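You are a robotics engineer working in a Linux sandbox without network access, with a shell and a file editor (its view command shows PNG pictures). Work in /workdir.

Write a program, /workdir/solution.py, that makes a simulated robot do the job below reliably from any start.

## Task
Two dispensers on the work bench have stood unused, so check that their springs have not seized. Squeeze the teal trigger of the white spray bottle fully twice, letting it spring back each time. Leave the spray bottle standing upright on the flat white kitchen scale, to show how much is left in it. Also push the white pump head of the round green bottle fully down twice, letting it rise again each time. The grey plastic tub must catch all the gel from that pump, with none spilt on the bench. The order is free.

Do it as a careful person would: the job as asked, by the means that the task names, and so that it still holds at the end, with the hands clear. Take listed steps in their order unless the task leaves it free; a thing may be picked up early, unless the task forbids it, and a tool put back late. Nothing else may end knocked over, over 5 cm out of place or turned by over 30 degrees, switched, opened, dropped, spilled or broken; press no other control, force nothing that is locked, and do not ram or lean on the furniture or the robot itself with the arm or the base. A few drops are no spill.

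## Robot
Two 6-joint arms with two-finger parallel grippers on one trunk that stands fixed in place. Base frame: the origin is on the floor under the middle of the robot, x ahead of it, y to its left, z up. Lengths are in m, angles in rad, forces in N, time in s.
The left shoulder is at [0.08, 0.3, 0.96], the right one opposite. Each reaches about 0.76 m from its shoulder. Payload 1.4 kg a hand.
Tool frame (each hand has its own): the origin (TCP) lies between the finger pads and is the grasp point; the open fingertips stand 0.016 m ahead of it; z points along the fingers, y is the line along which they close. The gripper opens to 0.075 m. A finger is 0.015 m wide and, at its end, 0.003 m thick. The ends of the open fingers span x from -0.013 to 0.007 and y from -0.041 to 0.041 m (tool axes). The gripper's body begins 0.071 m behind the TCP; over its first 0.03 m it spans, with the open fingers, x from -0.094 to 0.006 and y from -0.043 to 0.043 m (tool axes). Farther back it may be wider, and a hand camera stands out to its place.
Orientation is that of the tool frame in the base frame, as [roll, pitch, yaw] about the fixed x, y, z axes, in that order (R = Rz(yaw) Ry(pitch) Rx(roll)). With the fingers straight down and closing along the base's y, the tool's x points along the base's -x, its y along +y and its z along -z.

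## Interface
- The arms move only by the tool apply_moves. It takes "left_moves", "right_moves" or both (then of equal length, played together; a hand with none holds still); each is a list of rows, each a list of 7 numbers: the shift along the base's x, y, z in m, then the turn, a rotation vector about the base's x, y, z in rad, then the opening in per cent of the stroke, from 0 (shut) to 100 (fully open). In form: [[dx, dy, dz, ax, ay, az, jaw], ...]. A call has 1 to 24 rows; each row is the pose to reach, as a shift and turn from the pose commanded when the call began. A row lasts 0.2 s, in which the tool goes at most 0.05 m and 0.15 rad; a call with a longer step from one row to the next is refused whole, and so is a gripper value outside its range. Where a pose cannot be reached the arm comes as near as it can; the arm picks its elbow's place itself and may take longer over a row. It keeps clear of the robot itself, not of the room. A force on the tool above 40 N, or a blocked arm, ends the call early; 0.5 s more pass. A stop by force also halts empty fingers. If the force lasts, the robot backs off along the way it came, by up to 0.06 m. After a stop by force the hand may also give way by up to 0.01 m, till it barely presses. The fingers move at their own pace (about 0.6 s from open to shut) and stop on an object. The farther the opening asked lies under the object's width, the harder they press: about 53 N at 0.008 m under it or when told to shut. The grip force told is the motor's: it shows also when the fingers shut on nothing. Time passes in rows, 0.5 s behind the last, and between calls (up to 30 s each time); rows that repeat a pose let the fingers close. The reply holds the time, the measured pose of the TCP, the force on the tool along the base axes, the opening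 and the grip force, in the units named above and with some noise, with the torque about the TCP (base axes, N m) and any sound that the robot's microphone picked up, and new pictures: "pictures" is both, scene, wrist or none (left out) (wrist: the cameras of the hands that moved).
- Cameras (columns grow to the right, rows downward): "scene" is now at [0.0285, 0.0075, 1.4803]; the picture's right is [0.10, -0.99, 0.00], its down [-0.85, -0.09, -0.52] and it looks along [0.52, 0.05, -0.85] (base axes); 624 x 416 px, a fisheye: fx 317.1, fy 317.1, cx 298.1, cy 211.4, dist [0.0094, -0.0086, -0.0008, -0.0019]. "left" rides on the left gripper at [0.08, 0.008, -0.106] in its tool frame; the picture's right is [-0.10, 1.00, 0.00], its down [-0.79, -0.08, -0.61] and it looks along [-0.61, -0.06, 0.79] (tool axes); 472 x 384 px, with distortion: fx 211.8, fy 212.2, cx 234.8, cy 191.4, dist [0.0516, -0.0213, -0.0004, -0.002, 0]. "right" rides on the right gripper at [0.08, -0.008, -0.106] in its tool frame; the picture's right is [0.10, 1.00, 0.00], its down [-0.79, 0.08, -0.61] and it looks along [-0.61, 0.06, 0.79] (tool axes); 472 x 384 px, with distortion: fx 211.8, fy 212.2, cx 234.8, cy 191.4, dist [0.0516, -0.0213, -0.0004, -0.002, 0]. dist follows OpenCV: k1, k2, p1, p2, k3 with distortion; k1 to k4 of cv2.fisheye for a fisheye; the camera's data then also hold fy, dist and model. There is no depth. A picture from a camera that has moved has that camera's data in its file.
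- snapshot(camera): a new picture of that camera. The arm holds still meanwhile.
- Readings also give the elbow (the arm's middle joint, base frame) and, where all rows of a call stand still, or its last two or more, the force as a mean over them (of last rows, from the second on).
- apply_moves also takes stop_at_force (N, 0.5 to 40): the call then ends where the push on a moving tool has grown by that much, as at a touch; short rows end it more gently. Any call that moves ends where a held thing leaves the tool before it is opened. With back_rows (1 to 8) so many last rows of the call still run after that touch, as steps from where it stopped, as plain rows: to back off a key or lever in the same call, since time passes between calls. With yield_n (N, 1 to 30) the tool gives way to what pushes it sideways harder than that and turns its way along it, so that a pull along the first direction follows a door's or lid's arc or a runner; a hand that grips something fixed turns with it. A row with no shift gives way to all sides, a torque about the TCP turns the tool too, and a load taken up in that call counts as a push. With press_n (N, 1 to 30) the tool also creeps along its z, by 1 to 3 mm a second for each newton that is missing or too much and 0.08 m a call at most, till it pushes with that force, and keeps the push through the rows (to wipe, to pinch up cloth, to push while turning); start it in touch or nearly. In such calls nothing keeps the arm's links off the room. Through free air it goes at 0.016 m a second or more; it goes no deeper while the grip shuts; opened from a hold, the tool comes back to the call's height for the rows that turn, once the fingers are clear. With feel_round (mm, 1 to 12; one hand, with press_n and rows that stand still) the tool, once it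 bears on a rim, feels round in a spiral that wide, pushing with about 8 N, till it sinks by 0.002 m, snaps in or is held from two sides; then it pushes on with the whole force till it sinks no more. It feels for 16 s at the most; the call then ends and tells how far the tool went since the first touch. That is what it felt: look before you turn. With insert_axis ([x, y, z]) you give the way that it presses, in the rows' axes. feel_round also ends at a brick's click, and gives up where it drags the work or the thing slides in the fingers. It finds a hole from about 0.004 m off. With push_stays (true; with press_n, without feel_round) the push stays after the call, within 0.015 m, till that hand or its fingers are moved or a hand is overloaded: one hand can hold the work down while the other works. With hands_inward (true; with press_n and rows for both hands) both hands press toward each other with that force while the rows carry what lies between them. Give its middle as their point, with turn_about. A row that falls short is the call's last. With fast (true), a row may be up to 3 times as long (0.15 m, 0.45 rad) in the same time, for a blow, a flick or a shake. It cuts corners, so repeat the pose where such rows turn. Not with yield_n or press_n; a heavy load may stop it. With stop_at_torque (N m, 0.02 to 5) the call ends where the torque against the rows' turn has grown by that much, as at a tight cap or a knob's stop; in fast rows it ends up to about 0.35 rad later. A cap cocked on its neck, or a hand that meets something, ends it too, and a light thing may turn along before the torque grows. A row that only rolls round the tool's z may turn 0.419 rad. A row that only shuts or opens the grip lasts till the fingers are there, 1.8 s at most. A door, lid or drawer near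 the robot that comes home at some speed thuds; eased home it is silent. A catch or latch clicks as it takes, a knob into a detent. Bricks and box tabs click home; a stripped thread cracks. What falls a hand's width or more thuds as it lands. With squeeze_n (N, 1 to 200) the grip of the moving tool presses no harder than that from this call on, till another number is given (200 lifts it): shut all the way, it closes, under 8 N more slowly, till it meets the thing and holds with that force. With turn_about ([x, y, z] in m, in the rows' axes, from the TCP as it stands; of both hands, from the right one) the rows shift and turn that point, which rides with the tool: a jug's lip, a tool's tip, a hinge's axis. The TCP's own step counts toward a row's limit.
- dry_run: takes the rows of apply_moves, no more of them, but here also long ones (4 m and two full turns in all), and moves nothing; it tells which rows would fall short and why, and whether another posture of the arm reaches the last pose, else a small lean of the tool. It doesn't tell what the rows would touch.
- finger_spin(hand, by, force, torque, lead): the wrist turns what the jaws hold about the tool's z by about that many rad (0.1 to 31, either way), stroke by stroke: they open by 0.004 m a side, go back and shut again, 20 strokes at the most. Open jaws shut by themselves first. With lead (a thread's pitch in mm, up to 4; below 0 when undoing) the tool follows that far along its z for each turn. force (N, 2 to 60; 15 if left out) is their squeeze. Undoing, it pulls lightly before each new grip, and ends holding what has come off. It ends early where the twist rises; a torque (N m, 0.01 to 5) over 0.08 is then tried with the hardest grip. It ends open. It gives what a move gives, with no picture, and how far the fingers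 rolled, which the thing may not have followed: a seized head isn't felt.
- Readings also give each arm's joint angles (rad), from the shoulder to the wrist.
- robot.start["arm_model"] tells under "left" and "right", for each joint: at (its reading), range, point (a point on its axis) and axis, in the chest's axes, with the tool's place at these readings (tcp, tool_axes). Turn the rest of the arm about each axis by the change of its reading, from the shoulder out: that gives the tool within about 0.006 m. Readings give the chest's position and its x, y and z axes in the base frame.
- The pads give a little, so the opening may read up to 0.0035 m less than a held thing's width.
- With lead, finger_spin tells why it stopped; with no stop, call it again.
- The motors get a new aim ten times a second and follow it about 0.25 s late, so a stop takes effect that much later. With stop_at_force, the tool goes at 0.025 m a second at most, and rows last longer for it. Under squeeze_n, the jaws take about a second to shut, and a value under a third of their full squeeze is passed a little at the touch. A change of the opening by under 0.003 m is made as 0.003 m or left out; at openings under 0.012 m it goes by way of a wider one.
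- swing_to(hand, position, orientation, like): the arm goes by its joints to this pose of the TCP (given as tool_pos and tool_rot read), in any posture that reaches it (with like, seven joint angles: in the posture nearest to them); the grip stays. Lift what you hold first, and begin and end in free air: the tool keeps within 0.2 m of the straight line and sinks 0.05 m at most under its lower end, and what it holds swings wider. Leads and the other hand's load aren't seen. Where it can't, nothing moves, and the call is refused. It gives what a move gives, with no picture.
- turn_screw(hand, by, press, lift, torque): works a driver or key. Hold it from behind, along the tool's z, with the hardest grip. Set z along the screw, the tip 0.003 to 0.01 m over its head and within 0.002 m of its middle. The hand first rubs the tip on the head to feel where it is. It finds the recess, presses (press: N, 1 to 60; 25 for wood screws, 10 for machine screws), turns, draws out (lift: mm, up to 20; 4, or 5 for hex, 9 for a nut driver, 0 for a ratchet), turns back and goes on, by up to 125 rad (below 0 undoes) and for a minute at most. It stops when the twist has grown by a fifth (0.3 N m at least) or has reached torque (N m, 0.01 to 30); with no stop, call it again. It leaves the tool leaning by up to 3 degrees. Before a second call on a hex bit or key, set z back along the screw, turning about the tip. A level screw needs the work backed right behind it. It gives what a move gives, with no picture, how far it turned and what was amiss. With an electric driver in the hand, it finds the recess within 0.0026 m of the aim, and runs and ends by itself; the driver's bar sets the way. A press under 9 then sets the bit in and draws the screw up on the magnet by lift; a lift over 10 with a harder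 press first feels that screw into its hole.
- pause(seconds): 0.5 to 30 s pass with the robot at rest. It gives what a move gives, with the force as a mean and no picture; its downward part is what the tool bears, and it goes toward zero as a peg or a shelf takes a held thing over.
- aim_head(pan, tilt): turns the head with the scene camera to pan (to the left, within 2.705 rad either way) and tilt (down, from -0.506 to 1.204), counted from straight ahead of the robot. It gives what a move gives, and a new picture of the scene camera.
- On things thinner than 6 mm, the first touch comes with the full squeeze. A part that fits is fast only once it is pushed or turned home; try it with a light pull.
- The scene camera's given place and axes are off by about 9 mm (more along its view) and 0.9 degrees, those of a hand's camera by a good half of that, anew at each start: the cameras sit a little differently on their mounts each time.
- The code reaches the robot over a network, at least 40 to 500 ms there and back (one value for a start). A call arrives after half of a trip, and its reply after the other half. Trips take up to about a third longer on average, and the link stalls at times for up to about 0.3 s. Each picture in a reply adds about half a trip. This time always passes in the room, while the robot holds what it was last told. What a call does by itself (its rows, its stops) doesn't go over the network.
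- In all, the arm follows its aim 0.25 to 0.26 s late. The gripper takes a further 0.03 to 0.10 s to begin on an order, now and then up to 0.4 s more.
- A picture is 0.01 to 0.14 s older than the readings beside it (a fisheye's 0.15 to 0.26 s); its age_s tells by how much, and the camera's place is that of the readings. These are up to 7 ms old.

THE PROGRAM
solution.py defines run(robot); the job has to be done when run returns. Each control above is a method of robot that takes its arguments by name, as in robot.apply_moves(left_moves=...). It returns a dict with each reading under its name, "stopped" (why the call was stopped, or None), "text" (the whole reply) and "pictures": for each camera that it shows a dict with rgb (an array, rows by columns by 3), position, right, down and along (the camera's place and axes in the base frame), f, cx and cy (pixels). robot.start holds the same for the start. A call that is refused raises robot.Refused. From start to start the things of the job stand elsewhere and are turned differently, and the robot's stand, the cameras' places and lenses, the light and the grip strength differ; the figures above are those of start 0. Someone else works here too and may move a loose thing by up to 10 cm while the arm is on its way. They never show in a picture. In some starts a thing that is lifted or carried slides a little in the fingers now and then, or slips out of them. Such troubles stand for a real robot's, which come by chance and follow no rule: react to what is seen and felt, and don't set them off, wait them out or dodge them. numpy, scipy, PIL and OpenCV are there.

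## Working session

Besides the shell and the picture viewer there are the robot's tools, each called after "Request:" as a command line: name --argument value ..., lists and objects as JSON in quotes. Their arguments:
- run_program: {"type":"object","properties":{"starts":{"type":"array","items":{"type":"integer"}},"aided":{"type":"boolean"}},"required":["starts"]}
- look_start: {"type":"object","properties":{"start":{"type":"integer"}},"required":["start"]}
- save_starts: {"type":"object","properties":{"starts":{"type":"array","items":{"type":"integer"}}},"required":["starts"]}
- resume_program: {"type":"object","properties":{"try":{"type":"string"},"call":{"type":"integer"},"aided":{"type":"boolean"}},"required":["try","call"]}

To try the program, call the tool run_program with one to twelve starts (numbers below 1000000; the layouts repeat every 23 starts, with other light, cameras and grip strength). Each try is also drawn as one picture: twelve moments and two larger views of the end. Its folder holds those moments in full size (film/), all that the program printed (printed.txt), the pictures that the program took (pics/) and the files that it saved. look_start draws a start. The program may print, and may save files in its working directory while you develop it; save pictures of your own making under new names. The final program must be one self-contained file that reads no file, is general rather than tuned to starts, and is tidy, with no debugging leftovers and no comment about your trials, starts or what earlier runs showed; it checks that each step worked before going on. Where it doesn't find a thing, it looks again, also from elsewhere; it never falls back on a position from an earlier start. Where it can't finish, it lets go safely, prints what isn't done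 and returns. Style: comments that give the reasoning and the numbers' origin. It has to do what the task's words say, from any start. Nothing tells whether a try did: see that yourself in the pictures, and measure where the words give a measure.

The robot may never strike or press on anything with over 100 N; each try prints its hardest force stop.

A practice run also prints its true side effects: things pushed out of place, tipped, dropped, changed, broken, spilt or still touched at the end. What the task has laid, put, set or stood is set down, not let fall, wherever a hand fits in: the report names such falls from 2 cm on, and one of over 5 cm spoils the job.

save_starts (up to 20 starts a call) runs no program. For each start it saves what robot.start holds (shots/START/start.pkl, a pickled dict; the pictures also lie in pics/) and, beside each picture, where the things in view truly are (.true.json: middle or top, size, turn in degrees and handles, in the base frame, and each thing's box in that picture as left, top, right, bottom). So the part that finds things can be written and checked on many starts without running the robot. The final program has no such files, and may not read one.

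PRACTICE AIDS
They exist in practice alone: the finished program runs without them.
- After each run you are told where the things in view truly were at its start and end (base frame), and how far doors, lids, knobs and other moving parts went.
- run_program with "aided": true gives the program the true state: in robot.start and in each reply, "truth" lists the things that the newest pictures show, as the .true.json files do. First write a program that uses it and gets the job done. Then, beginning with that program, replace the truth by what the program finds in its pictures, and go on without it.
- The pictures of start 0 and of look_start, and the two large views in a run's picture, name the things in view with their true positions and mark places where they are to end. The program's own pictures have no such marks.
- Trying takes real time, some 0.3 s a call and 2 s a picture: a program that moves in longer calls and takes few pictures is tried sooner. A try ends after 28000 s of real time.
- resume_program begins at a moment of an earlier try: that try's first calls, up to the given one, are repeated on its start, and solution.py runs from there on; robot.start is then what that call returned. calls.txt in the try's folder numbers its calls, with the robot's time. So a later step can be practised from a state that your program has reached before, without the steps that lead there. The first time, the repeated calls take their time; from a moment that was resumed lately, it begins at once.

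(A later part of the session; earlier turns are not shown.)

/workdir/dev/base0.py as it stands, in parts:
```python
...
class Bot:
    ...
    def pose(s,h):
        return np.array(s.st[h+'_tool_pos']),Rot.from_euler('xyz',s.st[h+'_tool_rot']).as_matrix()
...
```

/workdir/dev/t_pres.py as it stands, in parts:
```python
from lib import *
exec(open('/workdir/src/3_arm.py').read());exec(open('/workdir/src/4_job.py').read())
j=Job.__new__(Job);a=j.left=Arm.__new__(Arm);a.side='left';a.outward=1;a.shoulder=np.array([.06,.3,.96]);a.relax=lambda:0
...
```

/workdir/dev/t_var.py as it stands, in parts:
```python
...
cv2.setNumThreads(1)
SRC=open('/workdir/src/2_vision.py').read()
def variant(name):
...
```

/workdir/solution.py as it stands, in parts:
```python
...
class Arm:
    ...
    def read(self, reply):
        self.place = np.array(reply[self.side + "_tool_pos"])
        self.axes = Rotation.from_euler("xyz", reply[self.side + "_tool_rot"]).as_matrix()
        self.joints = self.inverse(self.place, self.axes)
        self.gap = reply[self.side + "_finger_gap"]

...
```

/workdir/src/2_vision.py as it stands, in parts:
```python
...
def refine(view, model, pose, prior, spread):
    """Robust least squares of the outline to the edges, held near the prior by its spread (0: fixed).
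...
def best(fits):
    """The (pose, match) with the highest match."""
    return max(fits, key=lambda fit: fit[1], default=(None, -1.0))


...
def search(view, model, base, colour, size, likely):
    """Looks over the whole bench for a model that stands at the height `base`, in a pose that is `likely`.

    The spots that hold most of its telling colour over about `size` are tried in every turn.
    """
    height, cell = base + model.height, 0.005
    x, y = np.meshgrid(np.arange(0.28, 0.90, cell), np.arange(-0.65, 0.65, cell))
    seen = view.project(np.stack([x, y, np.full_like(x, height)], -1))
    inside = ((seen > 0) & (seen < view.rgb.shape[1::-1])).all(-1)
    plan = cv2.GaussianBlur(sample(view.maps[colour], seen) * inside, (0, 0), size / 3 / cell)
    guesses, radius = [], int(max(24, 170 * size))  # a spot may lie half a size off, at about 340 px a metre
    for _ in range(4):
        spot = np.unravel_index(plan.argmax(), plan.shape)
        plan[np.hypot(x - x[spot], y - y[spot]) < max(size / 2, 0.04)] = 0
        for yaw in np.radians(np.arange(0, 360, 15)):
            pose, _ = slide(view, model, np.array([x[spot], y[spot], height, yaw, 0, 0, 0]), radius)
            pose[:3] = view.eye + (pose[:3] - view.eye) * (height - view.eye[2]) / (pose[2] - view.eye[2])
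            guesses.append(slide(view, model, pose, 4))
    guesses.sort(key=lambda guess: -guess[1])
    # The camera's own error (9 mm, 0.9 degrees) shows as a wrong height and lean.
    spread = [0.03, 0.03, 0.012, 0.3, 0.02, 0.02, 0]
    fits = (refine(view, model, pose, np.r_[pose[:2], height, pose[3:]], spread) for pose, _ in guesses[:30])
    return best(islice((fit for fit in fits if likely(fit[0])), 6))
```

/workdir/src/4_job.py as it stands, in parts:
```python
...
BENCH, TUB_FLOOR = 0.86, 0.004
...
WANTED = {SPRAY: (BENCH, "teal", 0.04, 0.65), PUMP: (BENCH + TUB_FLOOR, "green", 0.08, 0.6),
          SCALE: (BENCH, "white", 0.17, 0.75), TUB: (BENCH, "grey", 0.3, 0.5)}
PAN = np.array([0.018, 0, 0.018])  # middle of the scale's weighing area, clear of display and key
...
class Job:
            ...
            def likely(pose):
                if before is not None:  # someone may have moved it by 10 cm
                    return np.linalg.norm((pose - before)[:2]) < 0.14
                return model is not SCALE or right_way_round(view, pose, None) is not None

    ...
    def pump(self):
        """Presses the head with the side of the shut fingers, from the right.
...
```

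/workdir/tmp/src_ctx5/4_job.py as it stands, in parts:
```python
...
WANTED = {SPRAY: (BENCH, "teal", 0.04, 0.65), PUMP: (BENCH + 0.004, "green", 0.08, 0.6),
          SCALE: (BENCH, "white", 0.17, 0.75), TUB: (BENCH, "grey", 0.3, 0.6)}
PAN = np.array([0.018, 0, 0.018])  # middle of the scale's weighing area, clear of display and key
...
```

```bash
cd /workdir && python - <<'E'
p='src/2_vision.py';s=open(p).read()
a='''    # The camera's own error (9 mm, 0.9 degrees) shows as a wrong height and lean.
    spread = [0.03, 0.03, 0.012, 0.3, 0.02, 0.02, 0]
    fits = (refine(view, model, pose, np.r_[pose[:2], height, pose[3:]], spread) for pose, _ in guesses[:30])
    return best(islice((fit for fit in fits if likely(fit[0])), 6))
'''
b='''
    def fitted(pose):  # in two passes, as one pulls in only a few pixels
        # The camera's own error (9 mm, 0.9 degrees) shows as a wrong height and lean.
        prior, spread = np.r_[pose[:2], height, pose[3:]], [0.03, 0.03, 0.012, 0.3, 0.02, 0.02, 0]
        return refine(view, model, refine(view, model, pose, prior, spread)[0], prior, spread)

    fits = (fitted(pose) for pose, _ in guesses[:30])
    return best(islice((fit for fit in fits if likely(fit[0])), 6))
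'''
assert a in s;open(p,'w').write(s.replace(a,b))
p='src/4_job.py';s=open(p).read()
a='TUB: (BENCH, "grey", 0.3, 0.5)';assert a in s;open(p,'w').write(s.replace(a,'TUB: (BENCH, "grey", 0.3, 0.6)'))
E
grep -ln "press_n" dev/*.py runs/*/solution.py | head; cat dev/t_lag3.py dev/t_lag2.py | head -60; python - <<'E'
import glob,re,numpy as np
D={}
for f in sorted(glob.glob('/workdir/runs/0[23]*/trace.txt')):
    P=[]
    for l in open(f):
        m=re.search(r'sight pump.*true \[ *(\S+) +(\S+).*trav (\S+)/(\S+) .*lag (\S+)',l)
        if m and float(m[5])>.035: P.append((float(m[1]),float(m[2]),float(m[4]),float(m[5])))
    if P: D[int(f.split('start')[1].split('/')[0])]=(P[0][:2],P[0][2],P[1][2:],max(p[2] for p in P))
for k,v in sorted(D.items(),key=lambda kv:kv[1][1])[:16]: print(k,v)
print(len(D),np.percentile([v[1] for v in D.values()],[0,10,50,90,100]))
E
```

```text
dev/e4.py
dev/e6.py
runs/005_start11/solution.py
runs/007_start11/solution.py
import pickle,sys,glob
from lib import *
exec(open('/workdir/src/3_arm.py').read())
np.set_printoptions(precision=3,suppress=True,linewidth=200)
def mk():
    a=Arm.__new__(Arm);a.side='right';a.outward=-1;a.shoulder=np.array([.06,-.3,.96]);return a
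for d in sorted(sum((glob.glob(f'/workdir/runs/{p}*') for p in sys.argv[1:]),[])):
    try: L=pickle.load(open(d+'/log.pkl','rb'))
    except Exception: continue
    a=mk();cmd=None;out=[];free=[]
    calls={int(l.split()[0].strip(':.')):l for l in open(d+'/calls.txt') if l.split() and l.split()[0].strip(':.').isdigit()}
    for e in L:
        if e['kind']!='move' or 'res' not in e: continue
        r=e['res'];p=np.array(r['right_tool_pos']);R=Rotation.from_euler('xyz',r['right_tool_rot']).as_matrix()
        pl=np.array(r['left_tool_pos'])
        if cmd is None: cmd=p,R;prev=p,R;pl0=pl;pr0=p;moved=True;continue
        dl,dr=np.linalg.norm(pl-pl0),np.linalg.norm(p-pr0);pl0,pr0=pl,p
        if max(dl,dr)>.004: moved=dl>dr
        if moved: continue
        row=np.array(e['rows'][-1]);cmd=cmd[0]+row[:3],turn(row[3:6])@cmd[1]
        at=prev if r['stopped'] else (p,R)
        lag=a.inverse(*cmd)-a.inverse(*at)
        o=(e['n'],lag,row[6],'cart %.3f rot %.3f'%(np.linalg.norm(cmd[0]-at[0]),np.linalg.norm(rotation_vector(cmd[1]@at[1].T))),'x %.2f'%p[0],'F',r['right_ft_force'][2],(r['stopped'] or '')[:60])
        prev=p,R
        if r['stopped']: out.append(o);break
        if lag[1]>.1: out.append(o)
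        else: free.append(lag)
    if out:
        ok=[o for o in out if not o[-1]]
        print(d[-11:],'free',np.median(free or [np.zeros(6)],0)[1:4],*max(ok,key=lambda o:o[3]) if ok else '')
        if out[-1][-1]: print('      STOP',*out[-1])
import pickle,sys,glob
from lib import *
exec(open('/workdir/src/3_arm.py').read())
np.set_printoptions(precision=3,suppress=True,linewidth=200)
def mk():
    a=Arm.__new__(Arm);a.side='right';a.outward=-1;a.shoulder=np.array([.06,-.3,.96]);return a
for d in sorted(sum((glob.glob(f'/workdir/runs/{p}*') for p in sys.argv[1:]),[])):
    L=pickle.load(open(d+'/log.pkl','rb'));a=mk();cmd=None;T=open(d+'/trace.txt').read()
    resets={int(l.split()[0]) for l in T.split('\n') if 'forget right' in l};out=[]
    for e in L:
        if e['kind']!='move': continue
        r=e['res'];p=np.array(r['right_tool_pos']);R=Rotation.from_euler('xyz',r['right_tool_rot']).as_matrix()
        if cmd is None: cmd=p,R;last=p;continue
        if np.linalg.norm(p-last)<.0004 and abs(r['right_ft_force'][2])<10: continue
        last=p;row=np.array(e['rows'][-1]);cmd=cmd[0]+row[:3],turn(row[3:6])@cmd[1]
        lag=a.inverse(*cmd)-a.inverse(p,R)
        if lag[1]>.1 and lag[1]<.3 or r['stopped']: out.append((e['n'],lag,row[6],r['right_ft_force'][2],r['stopped']))
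        if e['n'] in resets: cmd=p,R
        if e['n']>90: break
    print(d[-11:])
    for o in out: print('  ',o[0],o[1],o[2],o[3],'STOP' if o[4] else '')
85 ((0.52, -0.1), 0.38, (0.95, 0.108), 1.0)
47 ((0.62, -0.15), 0.41, (0.88, 0.128), 1.0)
19 ((0.57, -0.1), 0.41, (0.74, 0.115), 0.95)
54 ((0.57, -0.15), 0.42, (0.83, 0.134), 1.0)
40 ((0.523, -0.098), 0.42, (0.85, 0.111), 1.0)
59 ((0.52, -0.15), 0.42, (0.88, 0.108), 1.0)
98 ((0.57, -0.15), 0.42, (0.79, 0.112), 1.0)
24 ((0.62, -0.15), 0.43, (0.95, 0.125), 1.0)
69 ((0.57, -0.15), 0.43, (0.82, 0.137), 1.0)
76 ((0.57, -0.1), 0.43, (0.79, 0.114), 0.99)
15 ((0.57, -0.1), 0.43, (0.8, 0.114), 0.98)
23 ((0.57, -0.15), 0.44, (0.85, 0.132), 1.0)
77 ((0.57, -0.15), 0.44, (0.9, 0.112), 1.0)
17 ((0.52, -0.1), 0.44, (0.84, 0.111), 1.0)
1 ((0.62, -0.15), 0.45, (0.77, 0.13), 1.0)
46 ((0.57, -0.15), 0.45, (0.85, 0.142), 1.0)
60 [0.38  0.42  0.54  0.732 0.78 ]
```

```bash
cd /workdir && cat dev/e4.py dev/e6.py | head -120; cat runs/005_start11/printed.txt runs/007_start11/printed.txt | cut -c1-220 | head -70; cd dev; python t_lag3.py 02[5-9] 03 2>&1 | grep -B1 STOP | cut -c1-260
```

```text
def run(robot):
    np.set_printoptions(precision=4,suppress=True,linewidth=150)
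    log=[];L=Arm(robot,'left',log);Rr=Arm(robot,'right',log)
    T=robot.start['truth']
    pump=np.array(thing(T,'stain gel pump')['handles'][0])
    for a in(L,Rr):
        a.go([a.p[0]-.03,a.p[1],1.0],a.R)
    L.go([0.42,0.30,1.13],aim(0,.2));Rr.go([0.40,-0.3,1.13],aim(0,.5))
    KP=np.array([80,100,80,22,20,15.])
    R=aim(0.25,0.45); v=rz(.25)[:,0]
    a=Rr
    def show(tag):
        r=a.snap(); print(tag,'p',a.p,'pitch',np.arcsin(-a.R[2,2]).round(3),'F',a.F,a.T,'pump',now(r,'stain gel pump'),thing(r['truth'],'stain gel pump bottle')['centre'])
    for trial in range(3):
        p0=pump-v*.005+[0,0,.014]
        a.go(p0+[0,0,.02],R,3,jaw=15)
        a.go(p0,R,3)
        J=jac('right',a.q);C=J@np.diag(1/KP)@J.T; d=C@[0,0,-1,0,0,0];print('d',d)
        ax=d[:3]/np.linalg.norm(d[:3])
        if trial==0:
            for F in(10,16,22):
                res=robot.apply_moves(right_moves=[[0,0,0,0,0,0,15]]*12,press_n=F,insert_axis=list(map(float,ax)),push_stays=True);a.read(res)
                print(res['stopped'],[l for l in res['text'].split('\n') if not l.startswith(('left','right','chest','head'))]);show(F)
            res=robot.apply_moves(right_moves=[[0,0,.02,0,0,0,15]]);a.read(res);show('up')
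        if trial==1:
            res=robot.apply_moves(right_moves=[[0,0,0,*map(float,d[3:]*16*(i+1)/12),15] for i in range(12)]+[[0,0,0,*map(float,d[3:]*16),15]]*8,press_n=20,insert_axis=list(map(float,ax)));a.read(res)
            print(res['stopped'],[l for l in res['text'].split('\n') if not l.startswith(('left','right','chest','head'))]);show('rot')
            res=robot.apply_moves(right_moves=[[0,0,.02,0,0,0,15]]);a.read(res);show('up')
        if trial==2:
            q=a.q.copy()
            for F in np.arange(4,25,2):
                res=a.cmd(q+J.T@[0,0,-F,0,0,0]/KP,tag='press'); show(F); print('   dq',a.qc-a.q,fk('right',a.qc)[0]-a.p)
                if res['stopped']:break
        else:
            for k in range(6):
                if a.p[2]>p0[2]+.01:break
                res=robot.apply_moves(right_moves=[[*map(float,-ax*.025),0,0,0,15]]);a.read(res);print('  up',a.p,a.F)
            a.qc=a.q.copy()
    a.go(pump-v*.012+[0,0,.05],R,1)
    pickle.dump(log,open('log.pkl','wb'))
def run(robot):
    np.set_printoptions(precision=3,suppress=True,linewidth=150)
    log=[];a=Arm(robot,'left',log)
    a.go([a.p[0]-.03,a.p[1],1.0],a.R)
    KP=np.array([80,80,80,10,10,10.])
    R=aim(0.2,0.75); p0=np.array([.52,.47,.895])
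    a.go(p0+[0,0,.08],R,jaw=0)
    def reset():
        a.qc=a.q.copy();a.go(p0+[0,0,.02],R,2);a.go(p0-[0,0,.015],R,2)
    q=ik('left',p0-[0,0,.02],R)[0];J=jac('left',q);dq=J.T@[0,0,-1,0,0,0]/KP;print('compliance',(J@dq)*1000)
    def play(tag,Fs,**kw):
        p,R0=fk('left',a.qc);t=a.clock
        P=[fk('left',q+dq*F) for F in Fs]
        rows=[[*map(float,x-p),*map(float,Rot.from_matrix(Rx@R0.T).as_rotvec()),0] for x,Rx in P]
        res=robot.apply_moves(left_moves=rows,**kw);a.read(res);a.qc=q+dq*Fs[-1]
        print(tag,'rows',len(rows),'dt',round(a.clock-t,1),'F',a.F,'p',a.p,'lag',P[-1][0]-a.p,(a.qc-a.q)[1:4],(res['stopped'] or '')[:60])
        return res['stopped']
    reset()
    for F in range(3,24,1):
        if play('A%d'%F,[F]):break
    reset();play('B',np.linspace(1,22,22))
    reset();play('C',[5,10,15,20,20,20,15,10,5,0])
    reset();play('D',np.linspace(1,22,22),stop_at_force=16)
    reset();play('F',[5,10,15,20]+[20]*16)
    reset();play('F2',[5,10,15]+[15]*16)
    reset();play('G',[5,10,15,20],yield_n=30)
    ax=(J@dq)[:3];ax=list(map(float,ax/np.linalg.norm(ax)))
    reset();play('E',[5,10,10,10,10,10,10,10],press_n=20,insert_axis=ax)
    a.read(robot.pause(seconds=1));print(a.F)
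    reset();play('E2',[5,10,10,10,10,10,10,10],press_n=20,insert_axis=ax,push_stays=True)
    a.read(robot.pause(seconds=1));print(a.F)
    reset();play('H',[10,20],fast=True)
    reset()
go left [0.367 0.3   1.   ] err [ 1.6 -1.2 -6. ]
go right [ 0.273 -0.3    1.   ] err [ 1.2 -1.1 -3.1]
go left [0.42 0.3  1.13] err [ 3.1 -1.3 -0.3]
go right [ 0.4  -0.3   1.13] err [ 1.9  1.2 -2.6]
go right [ 0.615 -0.151  1.083] err [ 0.   1.7 -0.5]
go right [ 0.615 -0.151  1.063] err [ 0.1  0.  -2.8]
d [-0.0015 -0.0004 -0.0074 -0.0053  0.0194  0.    ]
None ['clock: 17.9']
10 p [ 0.6181 -0.1506  1.0439] pitch 0.348 F [5.7 1.3 5.2] [0.03 0.06 0.01] pump 0.0021 [0.62, -0.15, 0.934]
stopped in row 12 (right hand): the arm was blocked (hand on something outside); the commanded pose is now the measured one ['clock: 21.8', 'stops so far: 1', 'stopped in row 12 (right hand): the arm was blocked (hand on
16 p [ 0.6234 -0.1483  1.0445] pitch 0.139 F [ 0.2 -0.4 -0.9] [ 0.07 -0.14  0.01] pump 0.0001 [0.62, -0.15, 0.934]
None ['clock: 25.0', 'stops so far: 1']
22 p [ 0.6195 -0.1488  1.0349] pitch -0.029 F [3.  1.2 6.6] [-0.03  0.09  0.01] pump 0.0037 [0.62, -0.15, 0.935]
up p [ 0.62   -0.1484  1.0457] pitch -0.055 F [ 0.3 -0.5  0.2] [ 0.05 -0.13 -0.03] pump -0.0 [0.62, -0.15, 0.934]
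  up [ 0.6236 -0.1467  1.0481] [ 0.9  0.5 -5.2]
  up [ 0.6285 -0.146   1.0761] [-2.6 -0.2 -3.3]
go right [ 0.615 -0.151  1.083] err [-0.4 -0.2  2.8]
go right [ 0.615 -0.151  1.063] err [ 0.1 -0.3  0.8]
d [-0.0014 -0.0004 -0.0074 -0.0053  0.0194  0.    ]
None ['clock: 39.0', 'stops so far: 2']
rot p [ 0.623 -0.149  1.044] pitch 0.571 F [-2.   0.4  5.1] [ 0.   -0.09  0.  ] pump 0.0044 [0.62, -0.15, 0.934]
up p [ 0.6138 -0.1508  1.0469] pitch 0.629 F [-7.2 -1.8  0.2] [ 0.02 -0.2   0.02] pump 0.0032 [0.62, -0.15, 0.934]
  up [ 0.6105 -0.1518  1.0503] [-7.3 -2.1 -3. ]
  up [ 0.6069 -0.1535  1.0608] [-6.3 -1.4 -4. ]
  up [ 0.6105 -0.1517  1.0733] [ 0.8 -0.3 -0.4]
go right [ 0.615 -0.151  1.083] err [ 0.3 -0.4  4.1]
go right [ 0.615 -0.151  1.063] err [ 0.4  0.3 -3.6]
d [-0.0015 -0.0004 -0.0074 -0.0053  0.0194  0.0001]
4 p [ 0.614 -0.151  1.049] pitch 0.478 F [2.  0.4 2.9] [-0.01  0.05  0.04] pump 0.0006 [0.62, -0.15, 0.934]
   dq [-0.0015  0.0128  0.0147  0.0269  0.004  -0.0025] [-0.0052 -0.0017 -0.0187]
6 p [ 0.6141 -0.1517  1.0468] pitch 0.482 F [-3.2 -0.1  2.3] [-0.02  0.03 -0.01] pump 0.0017 [0.62, -0.15, 0.934]
   dq [-0.0004  0.0217  0.0235  0.0455  0.0049 -0.003 ] [-0.0094 -0.0021 -0.0306]
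8 p [ 0.6148 -0.1504  1.0458] pitch 0.478 F [2.7 0.8 6.3] [ 0.02  0.01 -0.01] pump 0.0025 [0.62, -0.15, 0.934]
   dq [-0.0022  0.031   0.0303  0.0737  0.0047 -0.0028] [-0.0146 -0.0046 -0.0436]
10 p [ 0.6161 -0.1505  1.0435] pitch 0.475 F [-3.4 -0.2  4. ] [ 0.01 -0.06  0.01] pump 0.0037 [0.62, -0.15, 0.934]
   dq [-0.0011  0.0386  0.0351  0.1045  0.0036 -0.0032] [-0.0207 -0.0058 -0.055 ]
12 p [ 0.6168 -0.1503  1.0419] pitch 0.47 F [-4.8 -2.2  4.1] [ 0.05 -0.14  0.  ] pump 0.0045 [0.62, -0.15, 0.934]
   dq [-0.0014  0.0494  0.0366  0.1375  0.0044 -0.0023] [-0.0267 -0.0074 -0.0668]
14 p [ 0.618  -0.1518  1.0408] pitch 0.466 F [2.9 1.6 8.9] [ 0.03 -0.04 -0.05] pump 0.0055 [0.62, -0.15, 0.934]
   dq [ 0.001   0.0594  0.042   0.1663  0.007  -0.0029] [-0.0335 -0.0075 -0.0788]
STOP stopped in row 1 (right hand): the arm was blocked (hand on something outside); the commanded pose is now the measured one
16 p [ 0.6229 -0.1489  1.0482] pitch 0.43 F [0.3 0.4 1. ] [ 0.1  -0.17  0.  ] pump 0.0004 [0.62, -0.15, 0.934]
   dq [0. 0. 0. 0. 0. 0.] [ 0.  0. -0.]
go right [ 0.608 -0.153  1.099] err [ -2.1   0.6 -18.7]
go left [0.367 0.3   1.   ] err [ 1.6 -1.2 -6. ]
go left [0.52  0.47  0.975] err [-0.4 -2.5 -4.5]
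compliance [-4.496 -1.631 -6.472 -8.642 23.225  0.862]
go left [0.52  0.47  0.915] err [-0.1  0.3  1.9]
go left [0.52 0.47 0.88] err [ 0.6 -0.2  3.4]
A3 rows 1 dt 0.9 F [ 2.3 -0.1  5.1] p [0.514 0.469 0.874] lag [-0.008 -0.005 -0.017] [0.025 0.008 0.02 ] 
A4 rows 1 dt 0.9 F [ 0.3 -0.6  4.7] p [0.514 0.469 0.873] lag [-0.013 -0.006 -0.023] [0.031 0.012 0.035] 
A5 rows 1 dt 0.9 F [-2.4 -1.2  5.4] p [0.514 0.469 0.873] lag [-0.018 -0.008 -0.028] [0.038 0.01  0.059] 
A6 rows 1 dt 0.9 F [-0.9 -0.8  6.8] p [0.514 0.469 0.873] lag [-0.023 -0.01  -0.034] [0.044 0.013 0.074] 
A7 rows 1 dt 0.9 F [2.4 1.3 7. ] p [0.514 0.469 0.873] lag [-0.028 -0.011 -0.04 ] [0.05  0.019 0.086] 
A8 rows 1 dt 0.8 F [0.  1.1 8.4] p [0.513 0.469 0.872] lag [-0.033 -0.013 -0.045] [0.055 0.025 0.097] 
A9 rows 1 dt 0.9 F [0.6 0.7 7.9] p [0.513 0.469 0.872] lag [-0.038 -0.016 -0.05 ] [0.06  0.031 0.109] 
A10 rows 1 dt 0.9 F [2.1 0.5 9.4] p [0.513 0.468 0.872] lag [-0.043 -0.017 -0.055] [0.067 0.033 0.125] 
A11 rows 1 dt 0.8 F [-2.1 -0.8  8.6] p [0.513 0.469 0.871] lag [-0.048 -0.019 -0.059] [0.071 0.038 0.14 ] 
A12 rows 1 dt 0.9 F [-3.2 -1.6 10.9] p [0.512 0.469 0.871] lag [-0.053 -0.021 -0.064] [0.077 0.04  0.154] 
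A13 rows 1 dt 0.9 F [-2.1 -1.5 11.7] p [0.512 0.468 0.87 ] lag [-0.058 -0.023 -0.068] [0.083 0.045 0.164] 
A14 rows 1 dt 0.8 F [-0.4 -0.3 11.9] p [0.511 0.468 0.87 ] lag [-0.064 -0.025 -0.072] [0.089 0.049 0.177] 
A15 rows 1 dt 0.9 F [ 1.8 -0.4 12.8] p [0.511 0.469 0.87 ] lag [-0.069 -0.028 -0.077] [0.095 0.054 0.192] 
A16 rows 1 dt 0.9 F [ 1.4  0.1 14.1] p [0.511 0.469 0.87 ] lag [-0.075 -0.03  -0.081] [0.1   0.059 0.204] 
A17 rows 1 dt 1.4 F [-0.2  0.  -0.8] p [0.52  0.47  0.878] lag [-0.09  -0.033 -0.093] [0.11  0.064 0.263] stopped in row 1 (left hand): the arm was blocked (hand on s
go left [0.52  0.47  0.915] err [-5.2 -1.4 -4.7]
go left [0.52 0.47 0.88] err [-3.2 -0.5 -1.2]
B rows 22 dt 5.5 F [-1.   0.4  3. ] p [0.516 0.47  0.873] lag [-0.115 -0.044 -0.107] [0.129 0.111 0.276] stopped in row 22 (left hand): the arm was blocked (hand on 
go left [0.52  0.47  0.915] err [-3.1 -1.5 -2.4]
go left [0.52 0.47 0.88] err [-4.1 -0.2 -3.5]
Traceback (most recent call last):
026_start54 free [-0.008  0.001 -0.005] 46 [-0.002  0.154  0.102  0.2   -0.102 -0.096] 24.0 cart 0.132 rot 0.383 x 0.56 F 25.7 
      STOP 48 [ 0.001 -0.076 -0.08   0.139 -0.014  0.016] 0.0 cart 0.051 rot 0.015 x 0.56 F 4.9 stopped in row 2 (right hand): the force on the tool passed 
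--
026_start57 free [ 0.007  0.004 -0.009] 42 [-0.002  0.155  0.099  0.17  -0.096 -0.098] 12.0 cart 0.140 rot 0.349 x 0.63 F 22.6 
      STOP 44 [-0.002  0.155  0.099  0.17  -0.096 -0.098] 24.0 cart 0.140 rot 0.349 x 0.63 F 2.5 stopped in row 3 (right hand): the arm was blocked (hand on 
--
030_start15 free [-0.005  0.001 -0.001] 35 [ 0.001  0.16   0.095  0.206 -0.088 -0.105] 36.0 cart 0.139 rot 0.377 x 0.58 F 24.8 
      STOP 37 [ 0.001  0.16   0.095  0.206 -0.088 -0.105] 48.0 cart 0.139 rot 0.377 x 0.57 F 3.5 stopped in row 3 (right hand): the arm was blocked (hand on 
```

```bash
cd /workdir/dev; python t_lag3.py 02[1-9] 03 2>&1 | awk '{for(i=1;i<=NF;i++) if($i=="cart") c=$(i+1); if(c>0.133) print}' | cut -c1-200; grep -n "sight pump" ../runs/*_start1/trace.txt | cut -c1-30,95-230 | head -20
```

```text
/021_start1 free [-0.013 -0.002  0.004] 40 [ 0.001  0.174  0.114  0.193 -0.052 -0.102] 40.0 cart 0.146 rot 0.388 x 0.59 F 27.3 
021_start23 free [-0.007 -0.004 -0.002] 39 [ 0.005  0.173  0.107  0.243 -0.081 -0.12 ] 40.0 cart 0.145 rot 0.421 x 0.56 F 28.4 
022_start24 free [-0.013 -0.001 -0.   ] 29 [-0.002  0.161  0.111  0.199 -0.035 -0.092] 24.0 cart 0.138 rot 0.388 x 0.59 F 25.2 
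022_start27 free [-0.01   0.     0.006] 36 [-0.001  0.157  0.097  0.18  -0.09  -0.111] 0.0 cart 0.140 rot 0.346 x 0.63 F 23.9 
022_start29 free [-0.01   0.002 -0.   ] 28 [ 0.002  0.153  0.107  0.182 -0.125 -0.112] 12.0 cart 0.138 rot 0.364 x 0.58 F 25.1 
023_start29 free [-0.008 -0.003 -0.005] 42 [ 0.001  0.158  0.097  0.182 -0.114 -0.117] 12.0 cart 0.137 rot 0.352 x 0.58 F 25.8 
024_start34 free [-0.009  0.001  0.004] 21 [ 0.001  0.157  0.084  0.17  -0.075 -0.093] 0.0 cart 0.135 rot 0.334 x 0.63 F 22.5 
025_start46 free [-0.006 -0.    -0.003] 27 [-0.002  0.165  0.102  0.254 -0.055 -0.126] 48.0 cart 0.139 rot 0.411 x 0.56 F 27.4 
025_start47 free [-0.014  0.001 -0.001] 38 [ 0.002  0.157  0.108  0.189 -0.038 -0.092] 12.0 cart 0.134 rot 0.370 x 0.59 F 24.7 
025_start50 free [-0.014  0.004 -0.007] 21 [ 0.002  0.161  0.1    0.181 -0.081 -0.1  ] 12.0 cart 0.143 rot 0.361 x 0.63 F 24.2 
025_start53 free [-0.009  0.003 -0.002] 33 [-0.002  0.153  0.096  0.203 -0.086 -0.102] 0.0 cart 0.134 rot 0.371 x 0.57 F 24.9 
026_start57 free [ 0.007  0.004 -0.009] 42 [-0.002  0.155  0.099  0.17  -0.096 -0.098] 12.0 cart 0.140 rot 0.349 x 0.63 F 22.6 
      STOP 44 [-0.002  0.155  0.099  0.17  -0.096 -0.098] 24.0 cart 0.140 rot 0.349 x 0.63 F 2.5 stopped in row 3 (right hand): the arm was blocked (hand on 
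026_start69 free [-0.009 -0.001 -0.006] 56 [-0.001  0.164  0.106  0.246 -0.083 -0.123] 48.0 cart 0.141 rot 0.413 x 0.56 F 26.7 
028_start57 free [-0.009  0.002 -0.002] 45 [ 0.001  0.154  0.088  0.184 -0.092 -0.106] 24.0 cart 0.138 rot 0.342 x 0.63 F 22.6 
028_start73 free [-0.009 -0.003  0.002] 28 [-0.001  0.156  0.112  0.153 -0.096 -0.101] 36.0 cart 0.142 rot 0.343 x 0.63 F 24.8 
028_start76 free [-0.003  0.002 -0.003] 33 [-0.004  0.164  0.096  0.224 -0.083 -0.119] 48.0 cart 0.141 rot 0.385 x 0.57 F 25.6 
030_start15 free [-0.005  0.001 -0.001] 35 [ 0.001  0.16   0.095  0.206 -0.088 -0.105] 36.0 cart 0.139 rot 0.377 x 0.58 F 24.8 
      STOP 37 [ 0.001  0.16   0.095  0.206 -0.088 -0.105] 48.0 cart 0.139 rot 0.377 x 0.57 F 3.5 stopped in row 3 (right hand): the arm was blocked (hand on 
030_start17 free [-0.008  0.003 -0.004] 43 [-0.     0.167  0.121  0.214 -0.107 -0.12 ] 36.0 cart 0.141 rot 0.408 x 0.51 F 29.7 
031_start17 free [-0.007  0.007 -0.005] 24 [ 0.003  0.159  0.112  0.224 -0.092 -0.127] 24.0 cart 0.136 rot 0.392 x 0.52 F 28.1 
031_start40 free [-0.004 -0.002 -0.003] 52 [-0.003  0.162  0.12   0.219 -0.106 -0.121] 24.0 cart 0.138 rot 0.405 x 0.52 F 30.3 
032_start59 free [-0.006 -0.001  0.003] 45 [ 0.001  0.166  0.12   0.246 -0.086 -0.127] 36.0 cart 0.135 rot 0.425 x 0.51 F 29.6 
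032_start61 free [-0.008 -0.002  0.001] 41 [ 0.001  0.162  0.09   0.198 -0.092 -0.105] 24.0 cart 0.138 rot 0.367 x 0.58 F 23.7 
032_start85 free [-0.007 -0.    -0.001] 49 [-0.001  0.172  0.119  0.237 -0.075 -0.129] 60.0 cart 0.138 rot 0.417 x 0.50 F 30.5 
36_start101 free [-0.005  0.003 -0.001] 38 [-0.001  0.158  0.089  0.208 -0.061 -0.102] 12.0 cart 0.134 rot 0.368 x 0.61 F 23.6 
036_start96 free [-0.005  0.001  0.002] 37 [-0.001  0.16   0.096  0.183 -0.083 -0.106] 36.0 cart 0.141 rot 0.354 x 0.63 F 24.1 
036_start98 free [-0.007  0.002 -0.001] 50 [ 0.     0.162  0.101  0.228 -0.097 -0.126] 48.0 cart 0.143 rot 0.391 x 0.58 F 26.4 
038_start19 free [-0.002  0.002 -0.003] 54 [-0.     0.162  0.107  0.193 -0.093 -0.102] 48.0 cart 0.142 rot 0.381 x 0.57 F 25.4 
../runs/016_start1/trace.txt:9 yaw 0 tilt 0 | off [  -8    3   23  -26  -29 -142] trav 0.00/-0.00 tcp [  1.5 -24.2 227.9] gap 0.0  lag -0.003
../runs/016_start1/trace.txt:1] yaw 0 tilt 0 | off [ -15    5   26  -41  -16 -146] trav 0.02/-0.00 tcp [  3.1  -0.6 209.3] gap 0.0  lag -0.018
../runs/016_start1/trace.txt:1] yaw 0 tilt 0 | off [ -15    5   26  -46  -13 -146] trav 0.01/-0.00 tcp [ -3.3   0.1 216.7] gap 0.0  lag 0.002
../runs/016_start1/trace.txt:1] yaw 0 tilt 0 | off [ -18    5   17  -36  -14 -142] trav 0.43/0.43 tcp [ -2.1  -0.1 184.8] gap 0.0  lag 0.071
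../runs/016_start1/trace.txt:1] yaw 0 tilt 0 | off [ -19    6    6  -35  -10 -129] trav 0.90/0.92 tcp [ -1.5   0.1 178.4] gap 0.0  lag 0.158
../runs/016_start1/trace.txt:1] yaw 0 tilt 0 | off [ -19    6    6  -36  -10 -128] trav 0.90/0.92 tcp [ -1.5   0.1 178.3] gap 0.0  lag 0.168
../runs/016_start1/trace.txt:1] yaw 0 tilt 0 | off [ -16    5   27  -55  -12 -147] trav 0.01/-0.00 tcp [ -1.9   0.3 212. ] gap 0.0  lag -0.011
../runs/016_start1/trace.txt:2] yaw 0 tilt 0 | off [ -16    5   27  -52  -11 -148] trav 0.01/-0.00 tcp [ -2.9   0.4 214.4] gap 0.0  lag -0.012
../runs/016_start1/trace.txt:2] yaw 0 tilt 0 | off [ -19    5   18  -43  -13 -144] trav 0.38/0.38 tcp [ -3.3   0.5 185.3] gap 0.0  lag 0.071
../runs/016_start1/trace.txt:2] yaw 0 tilt 0 | off [ -20    5    6  -42   -9 -129] trav 0.90/0.92 tcp [ -3.1   0.7 178.3] gap 0.0  lag 0.151
../runs/016_start1/trace.txt:2] yaw 0 tilt 0 | off [ -20    6    6  -39   -8 -130] trav 0.89/0.92 tcp [ -2.8   0.9 178.3] gap 0.0  lag 0.154
../runs/016_start1/trace.txt:2] yaw 0 tilt 0 | off [ -17    5   27  -52  -11 -148] trav 0.01/-0.00 tcp [ -3.4   1.1 213.7] gap 0.0  lag -0.018
../runs/021_start1/trace.txt:9 yaw 0 tilt 0 | off [  -7    3   23  -34  -27 -143] trav 0.00/-0.00 tcp [  0.8 -24.5 237.6] gap 0.0  lag 0.009
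../runs/021_start1/trace.txt:1] yaw 0 tilt 0 | off [ -15    6   26  -41  -18 -144] trav 0.01/-0.00 tcp [  4.   -0.7 208.1] gap 0.0  lag -0.014
../runs/021_start1/trace.txt:1] yaw 0 tilt 0 | off [ -15    5   26  -42  -14 -145] trav 0.02/-0.00 tcp [ -2.6   0.3 214.5] gap 0.0  lag -0.001
../runs/021_start1/trace.txt:1] yaw 0 tilt 0 | off [ -18    5   17  -34  -14 -144] trav 0.45/0.45 tcp [ -1.9   0.6 184.3] gap 0.0  lag 0.069
../runs/021_start1/trace.txt:1] yaw 0 tilt 0 | off [ -19    5    9  -34  -10 -137] trav 0.75/0.77 tcp [ -1.    1.1 180.1] gap 0.0  lag 0.130
../runs/021_start1/trace.txt:1] yaw 0 tilt 0 | off [ -20    6    6  -35   -8 -136] trav 0.87/0.91 tcp [ -0.7   1.2 178.3] gap 0.0  lag 0.154
../runs/021_start1/trace.txt:1] yaw 0 tilt 0 | off [ -19    6    6  -35   -6 -135] trav 0.92/0.95 tcp [ -0.8   1.7 185.2] gap 12.4  lag 0.170
../runs/021_start1/trace.txt:2] yaw 0 tilt 0 | off [ -16    5   27  -47  -13 -146] trav 0.01/-0.00 tcp [ -4.1   0.9 216.2] gap 0.0  lag -0.011
```

```bash
cd /workdir && cat > solution.py <<'E'
import numpy as np
def depth(robot):
    r=robot.snapshot(camera='right');T=r['truth'];T=T['things'] if isinstance(T,dict) else T
    return round(next(t['now'] for t in T if t['name']=='stain gel pump')/.013,3)
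def show(robot,tag,r):
    print(tag,r['clock'],'F',r['right_ft_force'],'p',r['right_tool_pos'],r['right_tool_rot'],'depth',depth(robot),(r['stopped'] or '')[:90],flush=True)
def run(robot):
    still=[0,0,0,0,0,0,0]
    show(robot,'still',robot.apply_moves(right_moves=[still]*3))
    for n in(26,30,30):
        r=robot.apply_moves(right_moves=[still]*10,press_n=n,insert_axis=[0,0,-1],push_stays=True);show(robot,'press %d'%n,r)
        if r['stopped']: print(r['text']);break
E
```

```text
(no output)
```

Request:
resume_program --try "038_start19" --call 29 --aided true

```text
start 19: the program ran to its end; ended at 47 s after 6 calls; force stops 0; side effects: dosing stain was pressed out of turn; dosing stain is still touched; picture: runs/039_start19/film.png
truly, at the start (base frame, m): spray bottle trigger middle [0.635, 0.103, 1.085], turned to -0.0 degrees (shut 0.0, open 20.0); spray bottle middle [0.612, 0.131, 0.995], turned 129.0 degrees; stain gel pump middle [0.592, -0.1, 1.038], slid to -0.0 (shut 0.0, open 0.013); kitchen scale tare button middle [0.444, 0.255, 0.879], slid to -0.0 (shut 0.0, open 0.002); kitchen scale middle [0.53, 0.31, 0.869], turned -90.0 degrees; drip tub middle [0.57, -0.15, 0.91], turned 90.0 degrees; sponge middle [0.7, 0.37, 0.876]; stain gel pump bottle middle [0.57, -0.1, 0.934], turned 90.0 degrees; docket pad middle [0.72, -0.37, 0.864], turned -90.0 degrees; enamel bowl middle [0.82, 0.28, 0.888], turned 90.0 degrees; dosing cup middle [0.82, 0.45, 0.898], turned -90.0 degrees
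truly, at the end (base frame, m): spray bottle trigger middle [0.635, 0.103, 1.085], turned to -0.0 degrees (shut 0.0, open 20.0); spray bottle middle [0.612, 0.131, 0.995], turned 129.0 degrees; kitchen scale pan top [0.548, 0.31, 0.878], turned -90.0 degrees; stain gel pump middle [0.592, -0.1, 1.035], slid to 0.0021 (shut 0.0, open 0.013); stain gel pump bottle middle [0.57, -0.1, 0.934], turned 90.0 degrees; drip tub middle [0.57, -0.15, 0.91], turned 90.0 degrees; kitchen scale tare button middle [0.444, 0.255, 0.879], slid to -0.0 (shut 0.0, open 0.002); bobble remover switch middle [0.836, -0.02, 0.977], turned to -0.0 degrees (shut 0.0, open 50.0); kitchen scale middle [0.53, 0.31, 0.869], turned -90.0 degrees; bobble remover middle [0.84, -0.02, 0.914], turned -90.0 degrees; knitted wool mat middle [0.878, -0.178, 0.863], its own corners [[0.969, -0.275, 0.863], [0.961, -0.078, 0.863], [0.792, -0.083, 0.863], [0.8, -0.28, 0.863]], 100% lying open; sponge middle [0.7, 0.37, 0.876]
truly, parts that move: spray bottle trigger turns from 0 (shut) to 20 (open) degrees: -0 at the start, -0 to -0 on the way, -0 at the end; stain gel pump slides from 0 (shut) to 13 (open) mm: -0 at the start, -0 to 11.6 on the way, 2.1 at the end; kitchen scale tare button slides from 0 (shut) to 2 (open) mm: -0 at the start, -0 to -0 on the way, -0 at the end; bobble remover switch turns from 0 (shut) to 50 (open) degrees: -0 at the start, -0 to -0 on the way, -0 at the end
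still 41.0 F [-2.5, -2.0, 22.6] p [0.5699, -0.0922, 1.0319] [1.654, 0.033, 2.889] depth 0.838 
press 26 44.0 F [-3.3, -0.8, 24.5] p [0.5706, -0.0923, 1.0274] [1.649, 0.042, 2.894] depth 0.892 
press 30 46.6 F [-2.7, -0.5, 4.7] p [0.5679, -0.093, 1.048] [1.606, 0.117, 2.918] depth 0.162 stopped in row 8 (right hand): the arm was blocked (hand on something outside); the comman
clock: 46.6
left_tool_pos: [0.359, 0.3295, 1.1282]
left_tool_rot: [3.135, 1.072, 3.136]
left_ft_force: [0.8, 0.4, 0.1]
left_mean force: [0.74, -0.49, 0.84]
left_torque: [-0.01, 0.03, 0.0]
left_finger_gap: 0.075
left_grasp_force: 0.0
left_joint angles: [-0.164, -0.56, 0.0, 1.97, 0.667, 1.428, -0.082]
left_elbow: [-0.059, 0.2801, 1.1841]
right_tool_pos: [0.5679, -0.093, 1.048]
right_tool_rot: [1.606, 0.117, 2.918]
right_ft_force: [-2.7, -0.5, 4.7]
right_mean force: [-5.79, -2.12, 26.45]
right_torque: [-0.05, -0.09, 0.01]
right_finger_gap: 0.0
right_grasp_force: 42.8
right_joint angles: [0.068, 0.764, 0.0, 1.382, -0.454, 0.298, 1.339]
right_elbow: [0.2621, -0.2858, 1.1509]
right joints allow a turn about the tool's z of: [0.698, -3.316]
chest position: [-0.0002, -0.0, 0.96]
chest axes: [[1.0, 0.0, 0.0001], [0.0, 1.0, 0.0], [-0.0001, 0.0, 1.0]]
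head pan, tilt: [-0.002, 0.801]
stops so far: 1
stopped in row 8 (right hand): the arm was blocked (hand on something outside); the commanded pose is now the measured one
```

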